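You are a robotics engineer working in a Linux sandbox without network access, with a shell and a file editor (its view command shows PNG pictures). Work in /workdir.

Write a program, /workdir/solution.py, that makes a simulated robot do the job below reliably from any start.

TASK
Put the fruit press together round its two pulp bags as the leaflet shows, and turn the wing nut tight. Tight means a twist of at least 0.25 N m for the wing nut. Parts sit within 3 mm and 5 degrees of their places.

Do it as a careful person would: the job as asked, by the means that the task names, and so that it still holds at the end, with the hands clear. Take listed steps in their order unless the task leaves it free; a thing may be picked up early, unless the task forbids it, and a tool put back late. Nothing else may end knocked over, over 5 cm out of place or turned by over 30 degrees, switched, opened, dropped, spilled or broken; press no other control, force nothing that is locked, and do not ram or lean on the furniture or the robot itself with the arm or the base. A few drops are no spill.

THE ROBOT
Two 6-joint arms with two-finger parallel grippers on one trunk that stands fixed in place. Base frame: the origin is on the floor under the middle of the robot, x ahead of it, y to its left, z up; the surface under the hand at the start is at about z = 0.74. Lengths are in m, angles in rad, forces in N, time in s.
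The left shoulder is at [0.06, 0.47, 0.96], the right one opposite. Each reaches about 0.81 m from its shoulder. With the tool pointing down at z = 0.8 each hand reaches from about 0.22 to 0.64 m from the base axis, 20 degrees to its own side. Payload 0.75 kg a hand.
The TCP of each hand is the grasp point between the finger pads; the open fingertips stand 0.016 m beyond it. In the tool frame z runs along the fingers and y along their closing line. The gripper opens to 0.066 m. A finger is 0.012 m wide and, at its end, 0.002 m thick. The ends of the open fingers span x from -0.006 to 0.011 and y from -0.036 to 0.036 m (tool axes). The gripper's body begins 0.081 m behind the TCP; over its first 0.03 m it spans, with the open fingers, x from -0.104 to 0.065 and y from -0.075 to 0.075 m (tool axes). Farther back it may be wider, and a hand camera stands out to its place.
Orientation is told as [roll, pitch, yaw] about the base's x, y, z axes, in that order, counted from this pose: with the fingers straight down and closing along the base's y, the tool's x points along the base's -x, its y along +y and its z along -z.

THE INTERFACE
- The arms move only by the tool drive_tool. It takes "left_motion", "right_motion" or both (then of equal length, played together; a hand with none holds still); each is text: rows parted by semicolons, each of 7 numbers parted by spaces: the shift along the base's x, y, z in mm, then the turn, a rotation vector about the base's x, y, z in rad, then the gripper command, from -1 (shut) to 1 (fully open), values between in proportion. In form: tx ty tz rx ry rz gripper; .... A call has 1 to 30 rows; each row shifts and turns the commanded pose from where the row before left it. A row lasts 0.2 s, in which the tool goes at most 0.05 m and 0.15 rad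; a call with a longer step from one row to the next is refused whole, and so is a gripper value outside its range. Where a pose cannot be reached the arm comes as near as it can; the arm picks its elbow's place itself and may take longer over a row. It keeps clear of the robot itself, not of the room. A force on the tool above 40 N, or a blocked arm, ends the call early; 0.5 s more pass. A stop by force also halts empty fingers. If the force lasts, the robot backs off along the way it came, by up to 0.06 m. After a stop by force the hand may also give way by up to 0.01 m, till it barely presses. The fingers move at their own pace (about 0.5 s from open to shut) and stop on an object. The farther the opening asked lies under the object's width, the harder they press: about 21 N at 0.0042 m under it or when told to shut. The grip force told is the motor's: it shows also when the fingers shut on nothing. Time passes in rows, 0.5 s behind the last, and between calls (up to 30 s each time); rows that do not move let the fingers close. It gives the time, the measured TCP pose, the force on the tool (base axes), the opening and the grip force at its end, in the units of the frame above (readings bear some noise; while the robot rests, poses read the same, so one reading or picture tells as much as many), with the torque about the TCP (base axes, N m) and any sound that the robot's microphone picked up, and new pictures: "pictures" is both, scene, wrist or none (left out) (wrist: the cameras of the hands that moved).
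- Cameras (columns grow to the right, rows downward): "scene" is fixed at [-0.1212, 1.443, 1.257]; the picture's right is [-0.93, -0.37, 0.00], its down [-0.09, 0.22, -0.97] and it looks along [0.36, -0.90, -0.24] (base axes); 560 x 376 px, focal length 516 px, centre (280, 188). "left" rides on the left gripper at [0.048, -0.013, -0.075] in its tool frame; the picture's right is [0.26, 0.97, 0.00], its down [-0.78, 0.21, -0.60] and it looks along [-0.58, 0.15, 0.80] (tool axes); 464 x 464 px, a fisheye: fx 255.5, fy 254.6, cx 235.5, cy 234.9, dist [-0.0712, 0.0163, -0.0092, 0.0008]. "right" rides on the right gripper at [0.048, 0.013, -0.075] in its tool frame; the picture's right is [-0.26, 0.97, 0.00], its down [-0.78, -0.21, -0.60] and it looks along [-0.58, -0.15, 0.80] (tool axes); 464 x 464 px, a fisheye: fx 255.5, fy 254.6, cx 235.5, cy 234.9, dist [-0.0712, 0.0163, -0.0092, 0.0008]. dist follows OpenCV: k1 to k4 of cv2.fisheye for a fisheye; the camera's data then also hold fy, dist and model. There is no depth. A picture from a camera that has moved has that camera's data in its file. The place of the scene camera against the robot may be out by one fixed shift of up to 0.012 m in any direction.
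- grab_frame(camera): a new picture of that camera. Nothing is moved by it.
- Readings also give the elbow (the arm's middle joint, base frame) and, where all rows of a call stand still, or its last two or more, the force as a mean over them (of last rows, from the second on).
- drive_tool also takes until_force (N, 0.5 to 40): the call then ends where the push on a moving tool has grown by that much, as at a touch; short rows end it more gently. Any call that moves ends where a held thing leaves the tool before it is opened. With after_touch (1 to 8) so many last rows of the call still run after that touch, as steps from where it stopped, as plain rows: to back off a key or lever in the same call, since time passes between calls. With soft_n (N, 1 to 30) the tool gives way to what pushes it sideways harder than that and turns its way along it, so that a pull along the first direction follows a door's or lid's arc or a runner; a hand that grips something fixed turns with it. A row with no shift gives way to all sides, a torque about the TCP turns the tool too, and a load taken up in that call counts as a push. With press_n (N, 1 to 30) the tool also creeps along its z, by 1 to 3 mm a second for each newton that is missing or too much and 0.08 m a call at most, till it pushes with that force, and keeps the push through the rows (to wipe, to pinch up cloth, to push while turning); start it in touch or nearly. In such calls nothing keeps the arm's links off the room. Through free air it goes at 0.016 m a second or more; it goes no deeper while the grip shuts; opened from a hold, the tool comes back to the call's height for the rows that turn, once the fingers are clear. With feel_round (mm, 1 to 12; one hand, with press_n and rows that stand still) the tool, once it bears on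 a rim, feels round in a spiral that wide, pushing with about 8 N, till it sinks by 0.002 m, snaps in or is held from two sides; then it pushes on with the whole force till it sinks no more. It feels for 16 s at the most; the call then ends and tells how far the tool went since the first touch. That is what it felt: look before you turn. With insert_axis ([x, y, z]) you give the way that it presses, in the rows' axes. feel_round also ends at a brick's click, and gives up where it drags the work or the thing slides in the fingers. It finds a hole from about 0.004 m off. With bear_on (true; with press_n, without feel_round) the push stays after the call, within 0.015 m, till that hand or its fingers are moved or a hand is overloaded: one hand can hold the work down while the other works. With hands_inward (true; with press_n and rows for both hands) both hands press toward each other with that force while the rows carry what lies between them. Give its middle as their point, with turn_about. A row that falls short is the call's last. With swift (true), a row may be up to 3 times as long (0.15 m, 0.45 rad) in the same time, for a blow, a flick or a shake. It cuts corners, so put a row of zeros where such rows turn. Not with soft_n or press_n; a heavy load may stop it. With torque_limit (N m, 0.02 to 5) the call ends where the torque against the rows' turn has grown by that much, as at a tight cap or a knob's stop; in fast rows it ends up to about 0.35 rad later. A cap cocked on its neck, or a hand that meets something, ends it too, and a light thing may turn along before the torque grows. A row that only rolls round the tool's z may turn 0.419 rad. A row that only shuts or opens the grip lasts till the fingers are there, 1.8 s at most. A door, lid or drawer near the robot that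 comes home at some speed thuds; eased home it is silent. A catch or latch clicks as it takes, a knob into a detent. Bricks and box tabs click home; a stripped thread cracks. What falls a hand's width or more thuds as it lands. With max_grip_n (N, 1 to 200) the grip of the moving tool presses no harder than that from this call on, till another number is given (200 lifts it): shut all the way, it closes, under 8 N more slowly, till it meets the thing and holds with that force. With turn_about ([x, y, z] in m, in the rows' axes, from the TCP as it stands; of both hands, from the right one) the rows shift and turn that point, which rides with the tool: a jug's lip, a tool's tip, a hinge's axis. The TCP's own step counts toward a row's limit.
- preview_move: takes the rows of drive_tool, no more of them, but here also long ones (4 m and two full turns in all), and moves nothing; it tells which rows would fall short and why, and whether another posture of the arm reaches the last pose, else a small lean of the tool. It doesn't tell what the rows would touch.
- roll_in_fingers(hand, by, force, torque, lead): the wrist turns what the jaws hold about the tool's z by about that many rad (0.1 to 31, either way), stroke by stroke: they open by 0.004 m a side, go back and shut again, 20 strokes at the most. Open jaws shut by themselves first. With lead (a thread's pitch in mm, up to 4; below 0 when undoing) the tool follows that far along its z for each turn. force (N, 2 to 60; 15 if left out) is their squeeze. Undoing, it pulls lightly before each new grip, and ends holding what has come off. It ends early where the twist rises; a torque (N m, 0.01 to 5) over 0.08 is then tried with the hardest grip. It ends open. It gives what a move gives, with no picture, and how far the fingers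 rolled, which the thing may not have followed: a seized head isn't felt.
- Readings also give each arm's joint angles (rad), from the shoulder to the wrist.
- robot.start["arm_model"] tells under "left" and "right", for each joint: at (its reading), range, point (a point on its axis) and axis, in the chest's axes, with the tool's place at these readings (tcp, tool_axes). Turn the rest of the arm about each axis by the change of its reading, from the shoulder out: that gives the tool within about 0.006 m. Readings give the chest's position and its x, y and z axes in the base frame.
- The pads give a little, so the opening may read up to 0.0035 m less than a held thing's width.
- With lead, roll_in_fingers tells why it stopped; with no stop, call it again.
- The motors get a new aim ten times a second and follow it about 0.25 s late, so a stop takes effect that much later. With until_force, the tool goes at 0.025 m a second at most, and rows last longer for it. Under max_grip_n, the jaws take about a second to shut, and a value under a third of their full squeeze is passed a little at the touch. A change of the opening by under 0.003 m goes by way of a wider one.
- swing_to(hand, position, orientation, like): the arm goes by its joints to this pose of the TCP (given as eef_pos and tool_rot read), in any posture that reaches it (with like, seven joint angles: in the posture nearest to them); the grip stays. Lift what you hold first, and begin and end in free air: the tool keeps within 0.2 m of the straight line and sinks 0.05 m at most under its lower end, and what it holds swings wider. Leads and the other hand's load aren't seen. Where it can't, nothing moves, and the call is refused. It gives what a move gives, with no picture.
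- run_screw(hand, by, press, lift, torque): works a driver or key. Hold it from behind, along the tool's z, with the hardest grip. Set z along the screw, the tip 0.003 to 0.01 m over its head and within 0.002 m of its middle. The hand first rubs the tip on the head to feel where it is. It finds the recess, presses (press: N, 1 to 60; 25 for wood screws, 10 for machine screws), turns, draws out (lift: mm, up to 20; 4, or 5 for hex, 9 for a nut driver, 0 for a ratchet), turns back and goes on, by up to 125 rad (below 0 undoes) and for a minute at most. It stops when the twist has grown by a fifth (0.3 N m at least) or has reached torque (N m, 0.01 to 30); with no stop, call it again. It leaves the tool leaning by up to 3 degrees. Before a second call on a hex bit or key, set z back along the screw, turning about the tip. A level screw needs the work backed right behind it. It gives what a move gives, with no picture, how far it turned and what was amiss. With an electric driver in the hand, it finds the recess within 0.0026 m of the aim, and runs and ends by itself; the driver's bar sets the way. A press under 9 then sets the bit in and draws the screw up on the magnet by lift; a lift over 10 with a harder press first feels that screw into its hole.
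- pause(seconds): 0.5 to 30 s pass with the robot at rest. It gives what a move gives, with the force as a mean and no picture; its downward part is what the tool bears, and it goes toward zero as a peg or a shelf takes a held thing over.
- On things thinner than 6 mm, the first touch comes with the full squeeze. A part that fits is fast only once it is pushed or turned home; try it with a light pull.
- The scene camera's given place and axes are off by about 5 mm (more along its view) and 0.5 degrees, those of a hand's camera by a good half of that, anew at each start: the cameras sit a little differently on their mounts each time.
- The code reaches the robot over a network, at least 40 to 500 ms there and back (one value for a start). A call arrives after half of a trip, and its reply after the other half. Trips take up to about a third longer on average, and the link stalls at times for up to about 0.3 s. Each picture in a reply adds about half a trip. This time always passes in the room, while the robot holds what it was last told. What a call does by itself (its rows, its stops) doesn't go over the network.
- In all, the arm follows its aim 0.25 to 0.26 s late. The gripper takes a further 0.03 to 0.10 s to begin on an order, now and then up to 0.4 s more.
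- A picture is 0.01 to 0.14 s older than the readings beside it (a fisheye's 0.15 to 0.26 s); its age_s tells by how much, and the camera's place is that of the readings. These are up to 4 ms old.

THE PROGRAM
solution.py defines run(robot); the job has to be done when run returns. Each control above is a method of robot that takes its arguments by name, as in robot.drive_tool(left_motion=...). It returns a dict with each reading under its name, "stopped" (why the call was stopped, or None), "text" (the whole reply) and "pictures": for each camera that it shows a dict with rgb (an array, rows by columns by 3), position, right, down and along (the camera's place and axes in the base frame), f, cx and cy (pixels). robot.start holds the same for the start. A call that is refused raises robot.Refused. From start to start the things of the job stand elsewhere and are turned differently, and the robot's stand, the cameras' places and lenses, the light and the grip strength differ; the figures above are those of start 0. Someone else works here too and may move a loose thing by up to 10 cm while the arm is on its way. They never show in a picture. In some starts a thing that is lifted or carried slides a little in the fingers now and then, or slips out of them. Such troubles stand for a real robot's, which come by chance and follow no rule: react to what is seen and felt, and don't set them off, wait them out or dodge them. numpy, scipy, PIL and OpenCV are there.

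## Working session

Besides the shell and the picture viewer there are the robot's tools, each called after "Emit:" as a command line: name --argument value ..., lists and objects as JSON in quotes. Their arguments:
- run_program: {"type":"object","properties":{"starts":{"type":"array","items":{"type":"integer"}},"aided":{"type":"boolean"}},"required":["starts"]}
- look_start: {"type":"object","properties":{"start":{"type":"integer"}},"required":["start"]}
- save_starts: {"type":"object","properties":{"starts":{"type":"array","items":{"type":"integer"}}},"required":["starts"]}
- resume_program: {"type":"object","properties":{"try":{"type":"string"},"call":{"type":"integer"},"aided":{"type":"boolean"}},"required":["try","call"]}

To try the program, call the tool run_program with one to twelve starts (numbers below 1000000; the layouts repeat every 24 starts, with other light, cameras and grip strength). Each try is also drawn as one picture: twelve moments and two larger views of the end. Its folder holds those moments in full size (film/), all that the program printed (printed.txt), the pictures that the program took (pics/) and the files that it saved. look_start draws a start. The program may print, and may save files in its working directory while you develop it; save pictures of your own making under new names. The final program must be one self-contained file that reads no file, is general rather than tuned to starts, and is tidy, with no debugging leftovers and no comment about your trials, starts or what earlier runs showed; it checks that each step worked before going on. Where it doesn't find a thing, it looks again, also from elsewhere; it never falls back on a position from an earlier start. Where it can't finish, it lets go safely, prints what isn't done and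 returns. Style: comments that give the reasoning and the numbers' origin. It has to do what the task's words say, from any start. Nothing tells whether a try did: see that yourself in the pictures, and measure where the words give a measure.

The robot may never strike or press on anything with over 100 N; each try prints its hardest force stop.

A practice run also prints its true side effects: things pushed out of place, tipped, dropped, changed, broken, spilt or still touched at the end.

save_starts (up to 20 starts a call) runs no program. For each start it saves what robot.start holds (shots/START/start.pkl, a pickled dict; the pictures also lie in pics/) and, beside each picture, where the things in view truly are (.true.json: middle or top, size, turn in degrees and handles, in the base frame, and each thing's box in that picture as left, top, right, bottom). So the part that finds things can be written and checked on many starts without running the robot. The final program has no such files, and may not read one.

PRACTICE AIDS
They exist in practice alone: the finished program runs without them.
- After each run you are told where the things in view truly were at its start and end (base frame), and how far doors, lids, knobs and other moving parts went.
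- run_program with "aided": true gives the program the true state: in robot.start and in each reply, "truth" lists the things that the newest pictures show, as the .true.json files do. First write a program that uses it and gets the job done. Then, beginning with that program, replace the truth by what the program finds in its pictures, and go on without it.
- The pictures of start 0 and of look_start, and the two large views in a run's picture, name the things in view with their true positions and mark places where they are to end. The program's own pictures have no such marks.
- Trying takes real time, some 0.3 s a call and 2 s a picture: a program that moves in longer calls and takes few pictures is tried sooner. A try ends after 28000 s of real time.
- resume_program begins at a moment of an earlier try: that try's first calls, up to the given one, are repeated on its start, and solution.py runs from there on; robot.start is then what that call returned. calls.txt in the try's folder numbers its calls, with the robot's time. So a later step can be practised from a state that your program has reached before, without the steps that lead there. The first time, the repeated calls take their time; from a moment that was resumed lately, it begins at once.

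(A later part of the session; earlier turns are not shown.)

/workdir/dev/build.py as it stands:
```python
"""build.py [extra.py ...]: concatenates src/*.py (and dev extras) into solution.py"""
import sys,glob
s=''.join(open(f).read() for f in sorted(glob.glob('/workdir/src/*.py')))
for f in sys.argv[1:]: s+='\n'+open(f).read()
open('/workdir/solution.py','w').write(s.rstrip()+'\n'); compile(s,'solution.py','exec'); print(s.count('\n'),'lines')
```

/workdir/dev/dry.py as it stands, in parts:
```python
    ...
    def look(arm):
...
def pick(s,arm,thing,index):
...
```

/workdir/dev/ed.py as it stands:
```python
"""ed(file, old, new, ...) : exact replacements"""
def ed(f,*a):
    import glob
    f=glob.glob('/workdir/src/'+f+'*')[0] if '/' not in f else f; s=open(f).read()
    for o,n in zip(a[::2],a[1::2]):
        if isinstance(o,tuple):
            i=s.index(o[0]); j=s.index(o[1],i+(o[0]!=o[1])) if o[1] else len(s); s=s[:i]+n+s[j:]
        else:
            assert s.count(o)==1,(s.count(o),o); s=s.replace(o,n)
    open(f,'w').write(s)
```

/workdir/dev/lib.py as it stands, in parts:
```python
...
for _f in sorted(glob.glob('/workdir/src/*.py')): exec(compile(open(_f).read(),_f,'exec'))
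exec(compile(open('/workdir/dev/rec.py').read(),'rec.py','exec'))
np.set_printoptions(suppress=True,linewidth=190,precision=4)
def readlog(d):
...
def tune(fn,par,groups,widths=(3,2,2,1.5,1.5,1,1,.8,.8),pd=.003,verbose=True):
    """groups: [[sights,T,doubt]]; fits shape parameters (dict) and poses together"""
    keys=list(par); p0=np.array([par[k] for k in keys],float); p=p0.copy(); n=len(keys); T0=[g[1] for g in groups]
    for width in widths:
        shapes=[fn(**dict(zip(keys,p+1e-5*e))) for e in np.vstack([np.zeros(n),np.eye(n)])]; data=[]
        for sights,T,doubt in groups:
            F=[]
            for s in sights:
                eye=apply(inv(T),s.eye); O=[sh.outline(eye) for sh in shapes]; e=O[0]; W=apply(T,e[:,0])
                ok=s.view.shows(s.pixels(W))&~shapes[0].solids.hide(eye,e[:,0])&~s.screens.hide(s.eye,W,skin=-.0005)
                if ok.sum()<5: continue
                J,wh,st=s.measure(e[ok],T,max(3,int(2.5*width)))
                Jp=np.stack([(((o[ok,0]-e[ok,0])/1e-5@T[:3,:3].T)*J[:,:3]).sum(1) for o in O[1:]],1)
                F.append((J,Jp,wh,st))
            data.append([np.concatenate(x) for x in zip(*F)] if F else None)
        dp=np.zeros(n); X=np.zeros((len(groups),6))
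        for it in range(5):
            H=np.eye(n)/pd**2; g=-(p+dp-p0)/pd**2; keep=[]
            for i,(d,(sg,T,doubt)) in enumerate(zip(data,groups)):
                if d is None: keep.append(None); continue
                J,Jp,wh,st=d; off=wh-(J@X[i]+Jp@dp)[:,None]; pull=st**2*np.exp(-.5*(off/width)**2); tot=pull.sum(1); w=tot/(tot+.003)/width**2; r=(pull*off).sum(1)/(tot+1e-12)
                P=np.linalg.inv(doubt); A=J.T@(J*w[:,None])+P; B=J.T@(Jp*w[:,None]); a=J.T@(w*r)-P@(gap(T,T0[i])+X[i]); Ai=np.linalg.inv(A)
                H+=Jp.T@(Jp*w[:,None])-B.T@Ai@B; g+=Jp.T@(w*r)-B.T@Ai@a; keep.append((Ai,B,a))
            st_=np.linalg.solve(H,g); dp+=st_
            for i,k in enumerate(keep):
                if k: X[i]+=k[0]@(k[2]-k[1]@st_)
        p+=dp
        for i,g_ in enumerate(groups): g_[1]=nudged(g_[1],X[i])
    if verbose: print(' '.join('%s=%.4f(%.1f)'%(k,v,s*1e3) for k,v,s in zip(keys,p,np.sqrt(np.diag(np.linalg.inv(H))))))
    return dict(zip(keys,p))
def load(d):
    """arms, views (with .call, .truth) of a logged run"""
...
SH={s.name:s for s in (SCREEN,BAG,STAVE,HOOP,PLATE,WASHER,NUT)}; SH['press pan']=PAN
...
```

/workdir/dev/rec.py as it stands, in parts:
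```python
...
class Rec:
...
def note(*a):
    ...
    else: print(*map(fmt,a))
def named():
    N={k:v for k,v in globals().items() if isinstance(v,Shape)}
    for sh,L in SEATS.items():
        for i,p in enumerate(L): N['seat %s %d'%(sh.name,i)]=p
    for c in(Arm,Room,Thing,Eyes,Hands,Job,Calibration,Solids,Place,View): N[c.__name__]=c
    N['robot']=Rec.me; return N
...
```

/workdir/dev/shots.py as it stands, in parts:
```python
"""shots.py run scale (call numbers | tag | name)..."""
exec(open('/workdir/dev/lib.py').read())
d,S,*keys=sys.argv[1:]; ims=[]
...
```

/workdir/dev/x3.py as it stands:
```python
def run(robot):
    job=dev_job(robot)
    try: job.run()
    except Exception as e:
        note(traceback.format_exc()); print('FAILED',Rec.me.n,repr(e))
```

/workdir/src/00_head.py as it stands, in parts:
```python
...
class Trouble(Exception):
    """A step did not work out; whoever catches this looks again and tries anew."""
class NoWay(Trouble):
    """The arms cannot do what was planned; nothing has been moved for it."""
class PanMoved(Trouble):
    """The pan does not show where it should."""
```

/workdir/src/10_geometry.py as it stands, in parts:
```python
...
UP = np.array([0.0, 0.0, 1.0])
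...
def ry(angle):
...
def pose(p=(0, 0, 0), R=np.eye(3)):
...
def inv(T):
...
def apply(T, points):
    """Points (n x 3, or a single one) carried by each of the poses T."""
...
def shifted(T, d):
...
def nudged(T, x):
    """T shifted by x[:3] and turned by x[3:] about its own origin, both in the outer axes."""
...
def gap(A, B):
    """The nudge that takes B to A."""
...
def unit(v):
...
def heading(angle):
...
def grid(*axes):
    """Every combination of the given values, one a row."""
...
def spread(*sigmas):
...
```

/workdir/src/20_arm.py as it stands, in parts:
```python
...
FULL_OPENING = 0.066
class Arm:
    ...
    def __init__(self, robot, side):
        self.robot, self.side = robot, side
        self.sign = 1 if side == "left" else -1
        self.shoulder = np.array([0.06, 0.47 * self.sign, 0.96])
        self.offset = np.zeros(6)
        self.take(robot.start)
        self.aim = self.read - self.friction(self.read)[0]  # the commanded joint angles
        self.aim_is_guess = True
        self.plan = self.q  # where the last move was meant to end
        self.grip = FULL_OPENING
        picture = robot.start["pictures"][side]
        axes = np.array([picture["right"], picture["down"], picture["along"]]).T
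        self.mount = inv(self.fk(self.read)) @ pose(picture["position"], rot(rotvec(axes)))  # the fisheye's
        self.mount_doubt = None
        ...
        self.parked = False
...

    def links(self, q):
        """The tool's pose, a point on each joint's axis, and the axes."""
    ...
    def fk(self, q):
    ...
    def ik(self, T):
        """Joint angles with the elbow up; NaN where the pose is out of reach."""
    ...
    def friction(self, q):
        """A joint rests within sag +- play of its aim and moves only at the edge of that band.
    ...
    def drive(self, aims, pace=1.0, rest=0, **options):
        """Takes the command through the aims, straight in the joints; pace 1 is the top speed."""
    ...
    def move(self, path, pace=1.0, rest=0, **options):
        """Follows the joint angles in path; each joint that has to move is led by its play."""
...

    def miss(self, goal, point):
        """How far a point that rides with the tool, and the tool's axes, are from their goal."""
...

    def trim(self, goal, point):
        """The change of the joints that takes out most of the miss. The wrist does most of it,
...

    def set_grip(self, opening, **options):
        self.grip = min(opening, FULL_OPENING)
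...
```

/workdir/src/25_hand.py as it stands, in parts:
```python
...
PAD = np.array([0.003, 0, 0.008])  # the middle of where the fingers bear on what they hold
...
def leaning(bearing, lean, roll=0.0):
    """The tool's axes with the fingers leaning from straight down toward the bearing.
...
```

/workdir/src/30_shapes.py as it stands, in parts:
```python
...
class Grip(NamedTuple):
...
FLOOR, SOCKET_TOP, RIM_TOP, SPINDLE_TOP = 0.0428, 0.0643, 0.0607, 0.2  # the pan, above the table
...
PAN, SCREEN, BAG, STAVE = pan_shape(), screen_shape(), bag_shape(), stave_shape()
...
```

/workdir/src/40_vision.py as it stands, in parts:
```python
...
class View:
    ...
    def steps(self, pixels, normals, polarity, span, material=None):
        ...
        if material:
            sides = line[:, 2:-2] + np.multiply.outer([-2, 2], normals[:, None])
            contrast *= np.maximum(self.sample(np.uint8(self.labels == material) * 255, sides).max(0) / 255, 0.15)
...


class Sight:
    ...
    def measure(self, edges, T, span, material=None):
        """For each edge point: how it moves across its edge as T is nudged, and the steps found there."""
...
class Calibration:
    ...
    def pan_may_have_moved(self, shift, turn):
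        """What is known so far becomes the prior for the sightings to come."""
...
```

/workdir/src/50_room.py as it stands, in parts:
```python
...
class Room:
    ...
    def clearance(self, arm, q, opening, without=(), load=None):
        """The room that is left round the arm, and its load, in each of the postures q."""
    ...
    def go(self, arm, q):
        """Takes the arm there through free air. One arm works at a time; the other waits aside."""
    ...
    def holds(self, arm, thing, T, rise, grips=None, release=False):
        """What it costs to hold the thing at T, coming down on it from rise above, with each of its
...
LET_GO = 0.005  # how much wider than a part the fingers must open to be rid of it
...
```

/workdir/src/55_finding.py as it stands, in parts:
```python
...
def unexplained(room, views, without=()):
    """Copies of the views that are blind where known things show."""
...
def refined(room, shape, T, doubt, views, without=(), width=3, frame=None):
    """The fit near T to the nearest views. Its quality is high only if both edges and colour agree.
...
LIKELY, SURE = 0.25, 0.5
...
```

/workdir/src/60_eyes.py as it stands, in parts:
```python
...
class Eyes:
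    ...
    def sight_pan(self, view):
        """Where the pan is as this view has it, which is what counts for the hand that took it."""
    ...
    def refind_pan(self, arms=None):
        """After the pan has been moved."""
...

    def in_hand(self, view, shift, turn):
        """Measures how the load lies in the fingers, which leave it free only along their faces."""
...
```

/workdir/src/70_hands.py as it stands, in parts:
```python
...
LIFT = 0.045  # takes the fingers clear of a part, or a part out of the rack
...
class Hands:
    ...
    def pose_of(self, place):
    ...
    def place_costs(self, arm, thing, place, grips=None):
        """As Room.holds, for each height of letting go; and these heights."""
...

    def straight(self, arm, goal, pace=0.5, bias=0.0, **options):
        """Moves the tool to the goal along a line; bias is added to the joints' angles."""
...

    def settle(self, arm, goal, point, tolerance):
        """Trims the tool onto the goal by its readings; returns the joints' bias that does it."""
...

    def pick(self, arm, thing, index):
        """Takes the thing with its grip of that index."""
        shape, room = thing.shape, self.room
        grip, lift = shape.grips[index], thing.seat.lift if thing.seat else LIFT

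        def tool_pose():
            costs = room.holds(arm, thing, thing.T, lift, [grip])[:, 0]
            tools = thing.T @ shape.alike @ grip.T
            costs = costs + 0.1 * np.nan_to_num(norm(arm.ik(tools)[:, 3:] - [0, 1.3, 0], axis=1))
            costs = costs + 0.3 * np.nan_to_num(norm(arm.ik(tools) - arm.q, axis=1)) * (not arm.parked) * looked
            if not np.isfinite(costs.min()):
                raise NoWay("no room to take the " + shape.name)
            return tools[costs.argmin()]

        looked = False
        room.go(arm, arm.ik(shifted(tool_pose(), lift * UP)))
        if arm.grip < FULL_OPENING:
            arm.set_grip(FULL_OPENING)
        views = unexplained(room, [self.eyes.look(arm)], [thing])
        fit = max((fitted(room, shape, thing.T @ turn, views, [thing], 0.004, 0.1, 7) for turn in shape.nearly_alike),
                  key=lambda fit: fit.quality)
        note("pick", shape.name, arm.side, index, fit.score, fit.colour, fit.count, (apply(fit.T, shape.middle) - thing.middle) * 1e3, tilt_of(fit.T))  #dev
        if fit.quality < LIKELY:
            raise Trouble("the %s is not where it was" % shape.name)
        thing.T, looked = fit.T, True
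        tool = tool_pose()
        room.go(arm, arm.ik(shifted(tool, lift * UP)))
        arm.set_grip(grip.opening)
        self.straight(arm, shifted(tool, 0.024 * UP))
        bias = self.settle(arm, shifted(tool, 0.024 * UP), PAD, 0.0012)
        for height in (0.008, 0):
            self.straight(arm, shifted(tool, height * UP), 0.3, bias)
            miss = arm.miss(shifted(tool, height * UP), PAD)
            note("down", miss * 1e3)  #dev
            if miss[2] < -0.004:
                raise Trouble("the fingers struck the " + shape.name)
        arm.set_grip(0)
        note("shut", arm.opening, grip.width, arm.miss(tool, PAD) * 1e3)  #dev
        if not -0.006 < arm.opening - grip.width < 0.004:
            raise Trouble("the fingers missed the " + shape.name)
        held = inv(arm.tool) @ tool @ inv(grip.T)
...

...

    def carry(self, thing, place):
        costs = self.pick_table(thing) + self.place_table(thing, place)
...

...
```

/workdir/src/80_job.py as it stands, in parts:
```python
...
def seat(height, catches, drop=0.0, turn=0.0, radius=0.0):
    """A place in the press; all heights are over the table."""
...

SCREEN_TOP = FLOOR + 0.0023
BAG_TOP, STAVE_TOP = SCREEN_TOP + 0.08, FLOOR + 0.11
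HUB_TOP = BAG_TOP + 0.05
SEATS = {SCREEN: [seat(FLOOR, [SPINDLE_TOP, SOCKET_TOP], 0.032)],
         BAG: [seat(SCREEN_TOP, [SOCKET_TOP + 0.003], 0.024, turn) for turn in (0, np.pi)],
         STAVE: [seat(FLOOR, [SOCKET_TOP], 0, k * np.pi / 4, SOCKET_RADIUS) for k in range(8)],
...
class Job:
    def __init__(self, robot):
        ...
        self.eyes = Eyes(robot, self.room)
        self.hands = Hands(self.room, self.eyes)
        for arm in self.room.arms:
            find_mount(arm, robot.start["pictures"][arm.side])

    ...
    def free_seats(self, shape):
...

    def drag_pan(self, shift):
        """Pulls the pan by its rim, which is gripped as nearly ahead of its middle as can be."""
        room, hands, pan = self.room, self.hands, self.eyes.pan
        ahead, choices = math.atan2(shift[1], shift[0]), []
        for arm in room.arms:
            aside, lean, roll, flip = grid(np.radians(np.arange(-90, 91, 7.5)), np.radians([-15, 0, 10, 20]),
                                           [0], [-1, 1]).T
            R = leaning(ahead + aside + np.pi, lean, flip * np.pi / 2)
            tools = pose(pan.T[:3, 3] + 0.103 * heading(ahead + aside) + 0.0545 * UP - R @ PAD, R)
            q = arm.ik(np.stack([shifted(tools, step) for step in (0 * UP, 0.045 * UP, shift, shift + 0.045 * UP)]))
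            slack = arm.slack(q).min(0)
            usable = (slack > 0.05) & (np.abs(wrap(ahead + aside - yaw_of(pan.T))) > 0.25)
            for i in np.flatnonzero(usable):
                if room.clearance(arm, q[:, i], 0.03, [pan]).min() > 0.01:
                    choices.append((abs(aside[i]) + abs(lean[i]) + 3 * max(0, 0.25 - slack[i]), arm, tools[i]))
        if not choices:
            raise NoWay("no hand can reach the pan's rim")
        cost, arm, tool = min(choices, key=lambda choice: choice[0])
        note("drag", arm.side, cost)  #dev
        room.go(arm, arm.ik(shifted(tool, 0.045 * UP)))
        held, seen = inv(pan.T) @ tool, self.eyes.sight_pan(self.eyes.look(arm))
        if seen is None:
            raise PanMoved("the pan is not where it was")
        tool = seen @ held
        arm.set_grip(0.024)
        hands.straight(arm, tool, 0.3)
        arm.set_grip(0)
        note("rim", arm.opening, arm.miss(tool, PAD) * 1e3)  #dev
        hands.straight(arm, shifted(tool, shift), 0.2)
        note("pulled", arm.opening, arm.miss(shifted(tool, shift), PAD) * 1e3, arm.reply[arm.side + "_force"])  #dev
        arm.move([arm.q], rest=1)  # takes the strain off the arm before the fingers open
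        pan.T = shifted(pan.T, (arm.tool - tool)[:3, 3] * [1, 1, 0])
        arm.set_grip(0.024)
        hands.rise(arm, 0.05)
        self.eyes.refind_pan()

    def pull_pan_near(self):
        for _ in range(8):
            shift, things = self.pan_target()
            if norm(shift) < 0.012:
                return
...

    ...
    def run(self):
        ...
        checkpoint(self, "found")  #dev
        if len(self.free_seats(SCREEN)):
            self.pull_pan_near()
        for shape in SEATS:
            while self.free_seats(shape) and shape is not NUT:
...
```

```bash
cd /workdir; cat > dev/e1.py <<'E'
exec(open('dev/ed.py').read())
ed('40','np.multiply.outer([-2, 2], normals[:, None])','np.multiply.outer([-3, -1.5, 1.5, 3], normals[:, None])')
ed('20',('''    def miss(self''','''    def miss(self'''),'''    def slide(self, shift, pace=0.4, rest=1):
        """Shifts the tool along a line, as far as the arm reaches."""
        shares = np.linspace(0, 1, 2 + int(norm(shift) / 0.015))[1:]
        path = self.ik(shifted(self.fk(self.plan), np.outer(shares, shift)))
        self.move(path[np.cumprod(self.slack(path) > -0.05) > 0], pace, rest)

    def relax(self):
        """Takes the strain off the joints, which friction then holds where they are."""
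        self.plan = self.q
        self.drive([self.read - self.friction(self.read)[0]], rest=1)

    def feel(self, force=4):
        """Lets the robot feel for the way in below, and follow it down till the load sinks no more."""
        self.drive([], rest=1, press_n=force, feel_round=5, insert_axis=[0, 0, -1])
        self.lose_aim()

    def lose_aim(self):
        self.aim, self.aim_is_guess, self.plan = self.read - self.friction(self.read)[0], True, self.q

''',
'''                self.aim = self.read - self.friction(self.read)[0]
                self.aim_is_guess, self.plan = True, self.q
''','''                self.lose_aim()
''',
'''        self.aim = self.read - self.friction(self.read)[0]  # the commanded joint angles
        self.aim_is_guess = True
        self.plan = self.q  # where the last move was meant to end
''','''        self.aim = self.plan = None  # the commanded joint angles, and where the last move was meant to end
        self.lose_aim()
''',
('''    def trim(self''','''    def set_grip'''),'''    def settle(self, goal, point, tolerance=0.0012):
        """Trims the tool onto the goal by its readings. The wrist does most of it, having the least
        play. Each trim leaves some of the miss, because every move ends about 0.8 mm off by chance."""
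        for gain in (0.85, 0.6, 0.5, 0.5):
            miss = self.miss(goal, point)
            note("miss", miss * 1e3)  #dev
            if norm(miss[:2]) < tolerance and abs(miss[2]) < 0.0025 and norm(miss[3:]) < 0.02:
                break
            tool, centres, axes = self.links(self.q)
            J = np.hstack([np.cross(axes, apply(tool, point) - centres), axes]).T
            freedom = spread(0.002, 0.003, 0.003, 0.008, 0.008, 0.008)
            leeway = spread(0.0003, 0.0003, 0.0005, 0.01, 0.01, 0.004)
            self.move([self.plan + gain * freedom @ J.T @ np.linalg.solve(J @ freedom @ J.T + leeway, miss)], rest=1)

    def approach(self, goal, point, tolerance=0.0012):
        """A short, straight move through free air, which ends trimmed."""
        start = self.fk(self.plan)
        way = gap(goal, self.tool)
        count = 1 + int(max(norm(way[:3]) / 0.015, norm(way[3:]) / 0.1))
        path = self.ik(nudged(start, np.outer(np.arange(1, count + 1) / count, way)))
        if np.isnan(path).any():
            raise NoWay("the %s arm cannot reach that far" % self.side)
        self.move(path, 0.4, rest=1)
        self.settle(goal, point, tolerance)

''')
ed('60',('    def in_hand(',None),'''    def in_hand(self, view, play=1.0):
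        """Measures how the load lies in the fingers. They leave it free along their faces, where it
        may have slid; a part that is held far from its middle also prises them apart a little."""
        thing, held = view.arm.load
        tool, shape = view.arm.tool, thing.shape
        pad, sag = tool @ pose(PAD), 0.006 + 1.5 * abs(apply(held, shape.middle)[1])

        def fit_from(T, shift, turn):
            return refined(self.room, shape, T, spread(shift, 0.0003, shift, sag, turn, 0.006), [view], [thing], 6, pad)

        best = first = fit_from(tool @ held, 0.0007 * play, 0.015 * play)
        for sink, turn in grid((0, 0.005, 0.01), np.linspace(-0.45, 0.45, 7)):
            fit = fit_from(shifted(pad @ pose(R=ry(turn)) @ inv(pad) @ first.T, -sink * UP), 0.002, 0.06)
            if fit.quality > max(best.quality, first.quality + 0.08):
                best = fit
        note("held", first.quality, best.quality, best.score, best.count, gap(inv(tool) @ best.T, held) * 1e3)  #dev
        shot("held", view, [(shape, best.T)])  #dev
        if best.quality > 0.2:
            view.arm.load, thing.T = (thing, inv(tool) @ best.T), best.T

    def check_seat(self, arm, thing):
        view = self.look(arm)
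        pan = self.sight_pan(view)
        fit = refined(self.room, thing.shape, thing.T, spread([0.002] * 3, [0.03] * 3), [view], [thing], 5)
        note("check", fit.quality, fit.score, fit.count, gap(fit.T, (self.pan.T if pan is None else pan) @ thing.in_pan) * 1e3)  #dev
        shot("check", view, [(thing.shape, fit.T)])  #dev


''')
ed('70',('    def straight(','    def carry('),'''    def pick(self, arm, thing, index):
        """Takes the thing with its grip of that index."""
        shape, room = thing.shape, self.room
        grip, lift = shape.grips[index], thing.seat.lift if thing.seat else LIFT
        costs = room.holds(arm, thing, thing.T, lift, [grip])[:, 0]
        q = arm.ik(thing.T @ shape.alike @ grip.T)
        attitude = shape.alike[np.argmin(costs + 0.1 * np.nan_to_num(norm(q[:, 3:] - [0, 1.3, 0], axis=1)))]
        thing.T = thing.T @ attitude
        room.go(arm, arm.ik(shifted(thing.T @ grip.T, lift * UP)))
        if arm.grip < FULL_OPENING:
            arm.set_grip(FULL_OPENING)
        # One view cannot tell the distance well, so the part's height is taken as known.
        views, doubt = unexplained(room, [self.eyes.look(arm)], [thing]), spread(0.003, 0.003, 0.0004, 0.01, 0.01, 0.05)
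        fit = refined(room, shape, thing.T, doubt, views, [thing], 7)
        note("pick", shape.name, arm.side, index, fit.quality, fit.score, fit.count, gap(fit.T, thing.T) * 1e3)  #dev
        shot("pick", views[0], [(shape, fit.T)])  #dev
        if fit.quality < LIKELY:
            raise Trouble("the %s is not where it was" % shape.name)
        thing.T, tool = fit.T, fit.T @ grip.T
        arm.set_grip(grip.opening)
        arm.approach(shifted(tool, 0.024 * UP), PAD)
        for height in (0.008, 0):
            arm.slide((arm.miss(tool, PAD)[2] + height) * UP, 0.3)
            note("down", arm.miss(shifted(tool, height * UP), PAD) * 1e3)  #dev
            if arm.miss(tool, PAD)[2] + height < -0.0045:
                raise Trouble("the fingers struck the " + shape.name)
        arm.set_grip(0)
        note("shut", arm.opening, grip.width, arm.miss(tool, PAD) * 1e3)  #dev
        if not -0.006 < arm.opening - grip.width < 0.004:
            raise Trouble("the fingers missed the " + shape.name)
        held = inv(arm.tool) @ thing.T
        held[1, 3] = inv(grip.T)[1, 3]  # the fingers have centred it
        arm.load, thing.seat = (thing, held), None
        arm.slide(lift * UP, rest=2)
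        self.eyes.in_hand(self.eyes.look(arm), play=2)

    def hover(self, arm, place):
        """Holds the load just above its place, as the hand's camera sees both. Returns the load's
        goal, its attitude there, and from how high it has to be let go."""
        thing, shape, eyes = arm.load[0], arm.load[0].shape, self.eyes
        top = max((*place.catches, 0.004))
        for _ in range(3):
            held = arm.load[1]
            costs, drops = self.place_costs(arm, thing, place, [Grip(inv(held), arm.opening + 0.002, 0, 0)])
            if not np.isfinite(costs.min()):
                raise NoWay("no room to put the %s down" % shape.name)
            costs += 0.02 * np.nan_to_num(norm(arm.ik(self.pose_of(place) @ shape.alike @ inv(held)) - arm.q, axis=1))[:, None]
            drop, attitude, _ = np.unravel_index(costs.argmin(), costs.shape)
            goal = self.pose_of(place) @ shape.alike[attitude]
            note("put", shape.name, arm.side, place.in_press, costs.min(), drops[drop])  #dev
            self.room.go(arm, arm.ik(shifted(goal, (top + 0.016) * UP) @ inv(held)))
            view = eyes.look(arm)
            eyes.in_hand(view)
            if place.in_press:
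                pan = eyes.sight_pan(view)
                if pan is None:
                    raise PanMoved("the pan is not where it was")
                goal = pan @ place.T @ shape.alike[attitude]
            if norm(gap(arm.load[1], held)[3:]) < 0.06:
                break
        return goal, shape.alike[attitude], drops[drop]

    def lower(self, arm, place, goal, drop):
        """Lowers the load in short steps, so that it is not forced if it catches on a rim; then the
        hand feels for the way in. Tells whether the load came down to the drop."""
        tool = goal @ inv(arm.load[1])
        point = apply(inv(tool), self.pose_of(place)[:3, 3])
        top, bottom = max((*place.catches, 0.004)), drop or -0.0015
        stops = [catch - depth for catch in place.catches for depth in (0.006, 0.013)]
        stops = sorted([bottom] + [stop for stop in (*stops, *np.arange(bottom + 0.008, top - 0.02, 0.025))
                                   if stop > bottom + 0.003], reverse=True)

        def height():
            return -arm.miss(tool, point)[2]

        arm.approach(shifted(tool, (top + 0.005) * UP), point, 0.001)
        for stop in stops:
            if height() > stop + 0.003:
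                arm.slide((stop - height()) * UP, 0.25)
                note("down", stop, arm.miss(shifted(tool, stop * UP), point) * 1e3, arm.reply[arm.side + "_force"])  #dev
            caught = height()
            if caught > max(stop, 0) + 0.0035:
                if not place.catches:
                    return caught < 0.012  # on the edge of a board
                arm.slide((caught - stop + 0.003) * UP, 0.25)
                arm.feel()
                note("felt", arm.miss(tool, point) * 1e3)  #dev
                if height() > max(caught - 0.003, drop + 0.0035):
                    return False
        return height() < drop + 0.0035

    def let_go(self, arm, lift):
        """Opens as far as there is room, and draws the fingers off upward."""
        thing, _ = arm.load
        arm.relax()
        openings = np.minimum(arm.opening + 0.002 + np.array([LET_GO, 0.008, 0.012]), FULL_OPENING)
        room = self.room.clearance(arm, np.array([arm.q] * 3), openings, [thing])
        arm.load = None
        arm.set_grip(openings[np.argmax(np.minimum(room, 0.002) + 0.1 * openings)])
        arm.slide(lift * UP)

    def put(self, arm, place):
        """Lowers the load onto its place and lets go."""
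        thing, _ = arm.load
        for _ in range(4):
            goal, attitude, drop = self.hover(arm, place)
            if self.lower(arm, place, goal, drop):
                break
            arm.relax()
            arm.slide((goal[2, 3] + place.lift - (arm.tool @ arm.load[1])[2, 3]) * UP)
        else:
            raise Trouble("the %s does not go into its place" % thing.shape.name)
        thing.T = goal
        self.let_go(arm, max(LIFT, place.lift - drop))
        if place.in_press:
            thing.seat, thing.in_pan = place, place.T @ attitude
            self.eyes.calibration.pan_may_have_moved(0.001, 0.005)
            self.eyes.check_seat(arm, thing)

''')
ed('80','SCREEN_TOP = FLOOR + 0.0023','SCREEN_TOP = 0.048','SEATS = {SCREEN: [seat(FLOOR, ','SEATS = {SCREEN: [seat(SCREEN_TOP - 0.003, ',
'[SOCKET_TOP + 0.003], 0.024','[SCREEN_TOP + 0.019], 0.024',
('    def drag_pan','    def pull_pan_near'),'''    def drag_pan(self, shift):
        """Pulls the pan by its rim, which is gripped as nearly ahead of its middle as can be,
        with the fingertips just above the spout."""
        room, pan = self.room, self.eyes.pan
        ahead, choices = math.atan2(shift[1], shift[0]), []
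        aside, lean, flip = grid(np.radians(np.arange(-60, 61, 5)), np.radians([-15, 0, 10, 20]), [-1, 1]).T
        R = leaning(ahead + aside + np.pi, lean, flip * np.pi / 2)
        tools = pose(pan.T[:3, 3] + 0.103 * heading(ahead + aside) + 0.0575 * UP - R @ PAD, R)
        for arm in room.arms:
            q = arm.ik(np.stack([shifted(tools, step) for step in (0 * UP, LIFT * UP, shift + 0.04 * unit(shift),
                                                                   shift + LIFT * UP)]))
            slack = arm.slack(q).min(0)
            for i in np.flatnonzero(slack > 0.05):
                if room.clearance(arm, q[[0, 1, 3], i], 0.024, [pan]).min() > 0.005:
                    choices.append((2 * abs(aside[i]) + abs(lean[i]) + 3 * max(0, 0.25 - slack[i]), arm, tools[i]))
        if not choices:
            raise NoWay("no hand can reach the pan's rim")
        cost, arm, tool = min(choices, key=lambda choice: choice[0])
        note("drag", arm.side, cost)  #dev
        room.go(arm, arm.ik(shifted(tool, LIFT * UP)))
        held, seen = inv(pan.T) @ tool, self.eyes.sight_pan(self.eyes.look(arm))
        if seen is None:
            raise PanMoved("the pan is not where it was")
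        tool = seen @ held
        arm.set_grip(0.024)
        arm.approach(shifted(tool, 0.02 * UP), PAD, 0.002)
        arm.slide(arm.miss(tool, PAD)[2] * UP, 0.3)
        arm.set_grip(0)
        note("rim", arm.opening, arm.miss(tool, PAD) * 1e3)  #dev
        # The arm stretches by about 35 mm before the pan slides; further pulls make that up.
        for pull in range(3):
            short = arm.miss(shifted(tool, shift), PAD)[:3] * [1, 1, 0]
            note("pull", arm.opening, arm.miss(shifted(tool, shift), PAD) * 1e3, arm.reply[arm.side + "_force"])  #dev
            if short @ unit(shift) < 0.005 or pull and arm.miss(arm.fk(arm.plan), PAD)[:3] @ unit(shift) > 0.055:
                break
            arm.slide(short * (1 if pull == 0 else min(1, 0.035 / norm(short))), 0.2)
        note("pulled", arm.opening, arm.miss(shifted(tool, shift), PAD) * 1e3, arm.reply[arm.side + "_force"])  #dev
        arm.relax()
        pan.T = shifted(pan.T, (arm.tool - tool)[:3, 3] * [1, 1, 0])
        arm.set_grip(0.024)
        arm.slide(0.05 * UP)
        self.eyes.refind_pan()

''',
'''        if len(self.free_seats(SCREEN)):
            self.pull_pan_near()
''','''        if not self.pan_is_near:
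            self.pull_pan_near()
            self.pan_is_near = True
''','''        self.hands = Hands(self.room, self.eyes)
''','''        self.hands = Hands(self.room, self.eyes)
        self.pan_is_near = False
''')
ed('/workdir/dev/rec.py','def named():','''def shot(tag,view,items):
    s=Rec.me
    if isinstance(s,Rec):
        with open('shots.pkl','ab') as f: pickle.dump((s.n,tag,view.arm.side,view.camera,view.arm.mount,view.opening,[(sh.name,T) for sh,T in items]),f)
def named():''')
ed('/workdir/dev/lib.py',"J,wh,st=s.measure(e[ok],T,max(3,int(2.5*width)))","J,wh,st=s.measure(e[ok],T,max(3,int(2.5*width)),shapes[0].plain and shapes[0].material)")
E
python dev/e1.py && python dev/build.py dev/rec.py dev/x3.py; python - <<'E'
exec(open('dev/lib.py').read())
for s in SH.values(): print(s.name,len(s.grips),end='; ')
E
```

```text
1941 lines
drain screen 24; pulp bag 96; stave 36; basket hoop 30; pressing plate 15; thrust washer 15; wing nut 12; pan 0; 
```

Emit:
run_program --starts '[2,14,17,20]'

```text
start 2: the program ran to its end; ended at 269 s after 126 calls; force stops 0; side effects: pr pan is still touched; picture: runs/016_start2/film.png
truly, at the start (base frame, m): press pan middle [0.45, 0.02, 0.84], turned -90.0 degrees; drain screen middle [0.277, -0.183, 0.761], turned -133.0 degrees; pulp bag middle [0.623, 0.427, 0.78], turned 0.0 degrees; pulp bag middle [0.365, 0.196, 0.79], turned 84.0 degrees; stave middle [0.54, 0.418, 0.805], turned -90.0 degrees; stave middle [0.54, 0.346, 0.805], turned -90.0 degrees; stave middle [0.54, 0.274, 0.805], turned -90.0 degrees; stave middle [0.54, 0.202, 0.805], turned -90.0 degrees; stave middle [0.475, 0.418, 0.805], turned -90.0 degrees; stave middle [0.475, 0.346, 0.805], turned -90.0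 degrees; stave middle [0.475, 0.274, 0.805], turned -90.0 degrees; stave middle [0.475, 0.202, 0.805], turned -90.0 degrees; basket hoop middle [0.48, -0.225, 0.77], turned -90.0 degrees; pressing plate middle [0.337, -0.416, 0.774], turned 10.0 degrees; thrust washer middle [0.393, 0.544, 0.743], turned -178.0 degrees; wing nut middle [0.455, 0.484, 0.758], turned -8.0 degrees
truly, at the end (base frame, m): press pan middle [0.323, 0.058, 0.84], turned -75.0 degrees; drain screen middle [0.277, -0.183, 0.761], turned -133.0 degrees; pulp bag middle [0.623, 0.427, 0.78], turned 0.0 degrees; pulp bag middle [0.557, 0.557, 0.78], turned 83.0 degrees; stave middle [0.54, 0.418, 0.805], turned -90.0 degrees; stave middle [0.54, 0.346, 0.805], turned -90.0 degrees; stave middle [0.54, 0.274, 0.805], turned -90.0 degrees; stave middle [0.54, 0.202, 0.805], turned -90.0 degrees; stave middle [0.475, 0.418, 0.805], turned -90.0 degrees; stave middle [0.475, 0.346, 0.805], turned -90.0 degrees; stave middle [0.475, 0.274, 0.805], turned -90.0 degrees; stave middle [0.475, 0.202, 0.805], turned -90.0 degrees; basket hoop middle [0.48, -0.225, 0.77], turned -90.0 degrees; pressing plate middle [0.337, -0.416, 0.774], turned 10.0 degrees; thrust washer middle [0.393, 0.544, 0.743], turned -178.0 degrees; wing nut middle [0.455, 0.484, 0.758], turned -8.0 degrees
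FAILED 126 Trouble('the left arm stopped (out of reach)')

start 14: the program ran to its end; ended at 343 s after 146 calls; force stops 0; side effects: pr washer is still touched; picture: runs/016_start14/film.png
truly, at the start (base frame, m): press pan middle [0.543, 0.03, 0.84], turned -90.0 degrees; drain screen middle [0.407, -0.236, 0.761], turned 86.0 degrees; pulp bag middle [0.497, 0.481, 0.786], turned -76.0 degrees; pulp bag middle [0.471, 0.24, 0.79], turned 150.0 degrees; stave middle [0.632, 0.423, 0.805], turned -87.0 degrees; stave middle [0.635, 0.351, 0.805], turned -87.0 degrees; stave middle [0.638, 0.279, 0.805], turned -87.0 degrees; stave middle [0.642, 0.207, 0.805], turned -87.0 degrees; stave middle [0.567, 0.42, 0.805], turned -87.0 degrees; stave middle [0.57, 0.348, 0.805], turned -87.0 degrees; stave middle [0.574, 0.276, 0.805], turned -87.0 degrees; stave middle [0.577, 0.204, 0.805], turned -87.0 degrees; basket hoop middle [0.6, -0.307, 0.77], turned 59.0 degrees; pressing plate middle [0.371, -0.414, 0.774], turned 40.0 degrees; thrust washer middle [0.337, 0.101, 0.743], turned -52.0 degrees; wing nut middle [0.328, 0.348, 0.762], turned 78.0 degrees
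truly, at the end (base frame, m): press pan middle [0.543, 0.03, 0.84], turned -90.0 degrees; drain screen middle [0.407, -0.236, 0.761], turned 86.0 degrees; pulp bag middle [0.497, 0.481, 0.786], turned -76.0 degrees; pulp bag middle [0.471, 0.24, 0.79], turned 150.0 degrees; stave middle [0.632, 0.423, 0.805], turned -87.0 degrees; stave middle [0.635, 0.351, 0.805], turned -87.0 degrees; stave middle [0.638, 0.279, 0.805], turned -87.0 degrees; stave middle [0.642, 0.207, 0.805], turned -87.0 degrees; stave middle [0.567, 0.42, 0.805], turned -87.0 degrees; stave middle [0.57, 0.348, 0.805], turned -87.0 degrees; stave middle [0.574, 0.276, 0.805], turned -87.0 degrees; stave middle [0.577, 0.204, 0.805], turned -87.0 degrees; basket hoop middle [0.6, -0.307, 0.77], turned 59.0 degrees; pressing plate middle [0.371, -0.414, 0.774], turned 40.0 degrees; thrust washer middle [0.337, 0.103, 0.785], turned -52.0 degrees; stave rack middle [0.507, 0.309, 0.752], turned -87.0 degrees
FAILED 146 NoWay('no room to put the thrust washer down')

start 17: the program ran to its end; ended at 250 s after 99 calls; force stops 0; side effects: pr pan is still touched; picture: runs/016_start17/film.png
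truly, at the start (base frame, m): press pan middle [0.505, -0.022, 0.84], turned -87.0 degrees; drain screen middle [0.374, -0.286, 0.761], turned 73.0 degrees; pulp bag middle [0.467, 0.441, 0.78], turned 175.0 degrees; pulp bag middle [0.391, 0.26, 0.79], turned 91.0 degrees; stave middle [0.59, 0.368, 0.805], turned -90.0 degrees; stave middle [0.59, 0.296, 0.805], turned -90.0 degrees; stave middle [0.59, 0.224, 0.805], turned -90.0 degrees; stave middle [0.59, 0.152, 0.805], turned -90.0 degrees; stave middle [0.525, 0.368, 0.805], turned -90.0 degrees; stave middle [0.525, 0.296, 0.805], turned -90.0 degrees; stave middle [0.525, 0.224, 0.805], turned -90.0 degrees; stave middle [0.525, 0.152, 0.805], turned -90.0 degrees; basket hoop middle [0.579, -0.378, 0.77], turned -41.0 degrees; pressing plate middle [0.336, -0.438, 0.775], turned 153.0 degrees; thrust washer middle [0.404, 0.363, 0.753], turned -147.0 degrees; wing nut middle [0.301, 0.093, 0.758], turned 34.0 degrees
truly, at the end (base frame, m): press pan middle [0.332, -0.07, 0.84], turned -98.0 degrees; drain screen middle [0.374, -0.286, 0.761], turned 73.0 degrees; pulp bag middle [0.467, 0.441, 0.78], turned 175.0 degrees; pulp bag middle [0.391, 0.26, 0.79], turned 91.0 degrees; stave middle [0.59, 0.368, 0.805], turned -90.0 degrees; stave middle [0.59, 0.296, 0.805], turned -90.0 degrees; stave middle [0.59, 0.224, 0.805], turned -90.0 degrees; stave middle [0.59, 0.152, 0.805], turned -90.0 degrees; stave middle [0.525, 0.368, 0.805], turned -90.0 degrees; stave middle [0.525, 0.296, 0.805], turned -90.0 degrees; stave middle [0.525, 0.224, 0.805], turned -90.0 degrees; stave middle [0.525, 0.152, 0.805], turned -90.0 degrees; basket hoop middle [0.579, -0.378, 0.77], turned -41.0 degrees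; pressing plate middle [0.336, -0.438, 0.775], turned 153.0 degrees; thrust washer middle [0.404, 0.363, 0.753], turned -147.0 degrees; wing nut middle [0.301, 0.093, 0.758], turned 34.0 degrees
FAILED 99 Trouble('the right arm stopped (out of reach)')

start 20: the program ran to its end; ended at 374 s after 167 calls; force stops 0; side effects: pr pan is still touched; picture: runs/016_start20/film.png
truly, at the start (base frame, m): press pan middle [0.49, -0.036, 0.84], turned -86.0 degrees; drain screen middle [0.348, -0.28, 0.761], turned -137.0 degrees; pulp bag middle [0.434, 0.34, 0.79], turned -92.0 degrees; pulp bag middle [0.429, 0.196, 0.79], turned -92.0 degrees; stave middle [0.588, 0.37, 0.805], turned -92.0 degrees; stave middle [0.585, 0.298, 0.805], turned -92.0 degrees; stave middle [0.582, 0.226, 0.805], turned -92.0 degrees; stave middle [0.58, 0.154, 0.805], turned -92.0 degrees; stave middle [0.523, 0.373, 0.805], turned -92.0 degrees; stave middle [0.52, 0.301, 0.805], turned -92.0 degrees; stave middle [0.517, 0.229, 0.805], turned -92.0 degrees; stave middle [0.515, 0.157, 0.805], turned -92.0 degrees; basket hoop middle [0.608, -0.39, 0.77], turned -162.0 degrees; pressing plate middle [0.376, -0.464, 0.775], turned -113.0 degrees; thrust washer middle [0.309, 0.228, 0.753], turned -33.0 degrees; wing nut middle [0.33, 0.399, 0.768], turned 36.0 degrees
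truly, at the end (base frame, m): press pan middle [0.323, -0.039, 0.84], turned -90.0 degrees; drain screen middle [0.348, -0.28, 0.761], turned -137.0 degrees; pulp bag middle [0.434, 0.34, 0.79], turned -92.0 degrees; pulp bag middle [0.429, 0.196, 0.79], turned -92.0 degrees; stave middle [0.588, 0.37, 0.805], turned -92.0 degrees; stave middle [0.585, 0.298, 0.805], turned -92.0 degrees; stave middle [0.582, 0.226, 0.805], turned -92.0 degrees; stave middle [0.58, 0.154, 0.805], turned -92.0 degrees; stave middle [0.523, 0.373, 0.805], turned -92.0 degrees; stave middle [0.52, 0.301, 0.805], turned -92.0 degrees; stave middle [0.517, 0.229, 0.805], turned -92.0 degrees; stave middle [0.515, 0.157, 0.805], turned -92.0 degrees; basket hoop middle [0.608, -0.39, 0.77], turned -162.0 degrees; pressing plate middle [0.376, -0.464, 0.775], turned -113.0 degrees; thrust washer middle [0.309, 0.228, 0.753], turned -33.0 degrees; wing nut middle [0.33, 0.399, 0.768], turned 36.0 degrees
FAILED 167 Trouble('the left arm stopped (out of reach)')
```

```bash
cd /workdir; for s in 2 14 17 20; do echo == $s; grep -v "^[0-9]* \(pan\|miss\) \|^ " runs/016_start$s/notes.txt | cut -c1-150 | tail -22; done; cat > dev/t.py <<'E'
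exec(open('dev/lib.py').read())
for d in('016_start2','016_start17','016_start20'):
    L=readlog(d); n,kw,r=L[-1]; print(kw); print([l for l in r['text'].split('\n') if not l.startswith(('left_w','right_w','chest','t:'))])
E
python dev/t.py | cut -c1-1200
```

```text
== 2
79 stock ((p bag 0.541) (p bag 0.501) (stave 0.506) (stave 0.407) (stave 0.483) (stave 0.348) (stave 0.259) (stave 0.226) (stave 0.251)) ()
89 stock ((stave 0.564) (p bag 0.496) (p bag 0.515) (stave 0.52) (stave 0.58) (stave 0.411) (stave 0.379) (stave 0.332) (stave 0.267) (stave 0.301)) (
89 checkpoint found t 189.9
89 target [-0.180 0.010 0.000] 0.114 0.5 0.55 0.04
93 pick pulp bag left 36 0.597 0.797 110 [0.9 0.7 1.1 -12.0 -8.4 10.1]
97 down [-0.7 -0.7 -1.0 -6.9 1.1 4.1]
98 down [-0.9 -0.6 0.4 -6.8 1.0 4.2]
99 shut 0.0391 0.039 [-1.0 -0.5 0.4 -4.6 2.7 4.3]
101 held 0.467 0.467 0.782 82 [0.3 -1.4 -1.4 -3.8 -8.7 5.9]
101 put pulp bag left False 0.0245 0
105 held 0.388 0.475 0.701 74 [-17.0 0.6 6.3 -15.1 -200.6 2.2]
105 put pulp bag left False 0.00578 0
107 held 0.479 0.479 0.708 74 [-0.1 -0.0 0.9 -1.7 9.7 -0.6]
113 down -0.0015 [0.4 0.1 -2.1 -2.1 5.6 5.1] (0.5 -0.4 0.2)
116 target [-0.180 0.010 0.000] 0.0541 0.5 0.55 0.04
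116 drag left 0.873
124 rim 0.0053 [-0.7 0.0 0.4 -4.0 5.1 4.2]
124 pull 0.0053 [-180.7 10.0 0.4 -4.0 5.1 4.2] (-1.6 3.9 4.1)
125 pull 0.0046 [-46.4 -9.3 -2.0 17.4 31.9 -87.4] (20.6 -5.7 -6.3)
126 Traceback (most recent call last):
<run_path>.Trouble: the left arm stopped (out of reach)

== 14
68 stock ((stave 0.561) (stave 0.516) (stave 0.437) (stave 0.43) (stave 0.371) (stave 0.31) (stave 0.318) (stave 0.253) (p bag 0.539) (p bag 0.494) (a
76 stock ((stave 0.384) (stave 0.392) (p bag 0.582) (stave 0.499) (stave 0.302) (stave 0.367) (stave 0.34) (stave 0.295) (p bag 0.435) (asher 0.361)) 
135 stock ((p bag 0.47) ( hoop 0.475) (stave 0.478) (stave 0.47) (stave 0.462) (stave 0.358) (stave 0.405) (stave 0.324) (stave 0.314) (stave 0.256) (
135 checkpoint found t 298.9
135 target [-0.190 0.030 0.000] 0.477 0.515 0.617 0.025
138 pick thrust washer left 1 0.514 0.771 70 [0.2 0.3 1.8 -11.5 -13.1 -5.3]
142 down [-0.8 0.3 -0.4 5.7 -0.9 0.1]
143 down [-0.7 0.1 -0.2 4.5 -2.7 0.9]
144 shut 0.041 0.042 [-0.9 0.4 -0.2 4.1 -1.8 -2.1]
146 held 0.253 0.253 0.711 59 [1.3 -0.0 -4.7 4.5 41.9 -0.1]
146 Traceback (most recent call last):
<run_path>.NoWay: no room to put the thrust washer down

== 17
69 stock ((stave 0.494) (stave 0.476) (stave 0.414) (stave 0.384) (stave 0.341) (stave 0.27) (stave 0.252) (stave 0.234) (p bag 0.544) (p bag 0.495) (
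78 stock ((p bag 0.563) ( hoop 0.517) (stave 0.533) (stave 0.482) (stave 0.509) (stave 0.449) (stave 0.327) (stave 0.28) (stave 0.185) (stave 0.235) (
87 stock ((p bag 0.591) ( hoop 0.514) (stave 0.463) (stave 0.396) (stave 0.503) (stave 0.418) (stave 0.437) (stave 0.387) (stave 0.301) (stave 0.262) 
87 checkpoint found t 206.2
87 target [-0.190 -0.030 0.000] 0.236 0.589 0.498 0.0381
87 drag right 0.0375
96 rim 0.0052 [-1.4 1.2 0.4 -0.1 0.2 -3.1]
96 pull 0.0052 [-191.4 -28.8 0.4 -0.1 0.2 -3.1] (5.1 6.0 4.3)
97 pull 0.0038 [-44.3 7.4 -5.4 -20.2 45.5 50.1] (21.8 6.6 -5.8)
98 pull 0.0038 [-17.8 4.6 -6.7 -21.6 44.8 78.2] (21.5 3.8 -2.0)
99 Traceback (most recent call last):
<run_path>.Trouble: the right arm stopped (out of reach)

== 20
70 stock ((stave 0.598) (stave 0.59) (stave 0.546) (stave 0.51) (stave 0.501) (stave 0.425) (stave 0.253)) (stave)
81 stock ((stave 0.484) (stave 0.505) (stave 0.582) (stave 0.464) (p bag 0.505) (stave 0.416) (stave 0.344)) (stave)
135 stock ((stave 0.53) (stave 0.455) (stave 0.548) (p bag 0.474) (p bag 0.511) (stave 0.47) (stave 0.424) (stave 0.361) (stave 0.353) (stave 0.354)) 
135 checkpoint found t 276.9
135 target [-0.175 -0.005 0.000] 0.222 0.581 0.51 0.035
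135 drag right 0
145 rim 0.0057 [0.2 0.6 -0.2 -0.7 -1.1 5.9]
145 pull 0.0057 [-174.8 -4.4 -0.2 -0.7 -1.1 5.9] (-3.6 -4.1 3.6)
146 pull 0.0048 [-42.6 14.9 -1.2 -4.2 31.7 59.8] (19.5 7.2 -5.3)
147 pull 0.0048 [-27.8 8.8 -1.6 -2.3 40.2 93.6] (18.4 -4.3 -7.1)
147 pulled 0.0048 [-27.8 8.8 -1.6 -2.3 40.2 93.6] (18.4 -4.3 -7.1)
155 target [-0.030 0.010 0.000] 0.172 0.581 0.507 0.035
155 drag left 0
164 rim 0.0059 [-0.1 1.2 -0.5 2.9 0.6 -15.1]
164 pull 0.0059 [-30.1 11.2 -0.5 2.9 0.6 -15.1] (0.2 -2.1 5.6)
165 pull 0.0048 [-27.5 -2.8 -0.8 24.5 24.9 -39.6] (16.8 -18.8 -7.5)
166 pull 0.0046 [-17.6 -6.9 -1.1 21.0 38.3 -60.7] (16.6 -9.1 -6.1)
167 Traceback (most recent call last):
<run_path>.Trouble: the left arm stopped (out of reach)

{'left_motion': '-5.692558 -1.161625 -0.038032 0.000165 -0.000081 0.000006 -1.000000;-5.697991 -1.077589 -0.038451 0.000166 -0.000083 0.000007 -1.000000;-5.690625 -1.162351 -0.030397 0.000157 -0.000088 0.000004 -1.000000;-5.697970 -1.079204 -0.030666 0.000156 -0.000090 0.000004 -1.000000;-5.688715 -1.163201 -0.022733 0.000147 -0.000094 0.000002 -1.000000;-5.698111 -1.080863 -0.022885 0.000147 -0.000096 0.000002 -1.000000;0.000000 0.000000 0.000000 0.000000 0.000000 0.000000 -1.000000'}
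['left_eef_pos: [0.2434, 0.0961, 0.8085]', 'left_tool_rot: [0.001, -0.025, 1.132]', 'left_force: [19.6, -5.2, -6.7]', 'left_opening: 0.0046', 'left_finger_force: 32.5', 'left_joint angles: [1.124, 0.471, 0.0, 1.792, -0.023, 0.894, 2.269]', 'left_elbow: [0.1419, 0.2989, 1.2]', "left hand out of reach, approached as far as the arm can: row 1 (row 1: the arm would meet the robot's body; short by 0.004 m and 0.0 rad)", 'right_eef_pos: [0.2023, -0.7311, 1.1069]', 'right_tool_rot: [-0.035, -0.024, -1.108]', 'right_force: [0.1, -0.2, 0.1]', 'right_opening: 0.066', 'right_finger_force: 0.0', 'right_joint angles: [-1.045, -0.211, 0.0, 1.646, -0.037, 1.684, 0.056]', 'right_elbow: [0.0578, -0.4661, 1.266]', "left joints allow a turn about the tool's z of: [0.0, -0.698]"]
{'right_motion': '-9.070287 2.285612 -0.029808 -0.000800 0.000923 -0.000024 -1.000000;-4.753811 0.462344 -2.323155 -0.005497 0.002083 -0.000003 -1.000000;-4.752986 0.396221 -2.317537 -0.005535 0.001970 -0.000004 -1.000000;0.000000 0.000000 0.000000 0.000000 0.000000 0.000000 -1.000000'}
['left_eef_pos: [0.2073, 0.7335, 1.1006]', 'left_tool_rot: [0.04, -0.026, 1.033]', 'left_force: [2.1, 1.4, 0.8]', 'left_opening: 0.0661', 'left_finger_force: 0.1', 'left_joint angles: [-1.035, -0.201, 0.0, 1.656, -0.04, 1.662, -0.007]', 'left_elbow: [0.0589, 0.4691, 1.266]', 'right_eef_pos: [0.2442, -0.0748, 0.8159]', 'right_tool_rot: [-0.004, 0.04, -1.533]', 'right_force: [20.7, 2.2, 0.4]', 'right_opening: 0.0036', 'right_finger_force: 32.8', 'right_joint angles: [1.126, 0.48, 0.0, 1.747, 0.028, 0.88, 2.639]', 'right_elbow: [0.1431, -0.297, 1.199]', "right hand out of reach, approached as far as the arm can: row 1 (row 1: the arm would meet the robot's body; short by 0.009 m and 0.0 rad)", "right joints allow a turn about the tool's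 z of: [0.175, 0.0]"]
{'left_motion': '-4.255472 -2.248753 -3.746223 0.006064 0.002178 -0.000162 -1.000000;-4.296391 -2.173009 -3.769753 0.006101 0.002068 -0.000161 -1.000000;-8.862844 -3.393516 0.029895 0.000766 0.000423 -0.000144 -1.000000;0.000000 0.000000 0.000000 0.000000 0.000000 0.000000 -1.000000'}
['left_eef_pos: [0.2445, 0.0041, 0.8095]', 'left_tool_rot: [0.012, 0.014, 1.393]', 'left_force: [11.7, 6.4, -3.0]', 'left_opening: 0.0046', 'left_finger_force: 33.1', 'left_joint angles: [1.187, 0.689, 0.0, 1.382, 0.021, 1.063, 2.569]', 'left_elbow: [0.149, 0.25, 1.1531]', "left hand out of reach, approached as far as the arm can: row 3 (row 3: the arm would meet the robot's body; short by 0.009 m and 0.0 rad)", 'right_eef_pos: [0.2089, -0.7235, 1.1013]', 'right_tool_rot: [0.005, 0.016, -1.056]', 'right_force: [2.5, -2.2, 1.2]', 'right_opening: 0.066', 'right_finger_force: 0.1', 'right_joint angles: [-1.044, -0.197, 0.0, 1.651, 0.005, 1.705, 0.012]', 'right_elbow: [0.0601, -0.4699, 1.266]', "left joints allow a turn about the tool's z of: [0.0, -0.349]"]
```

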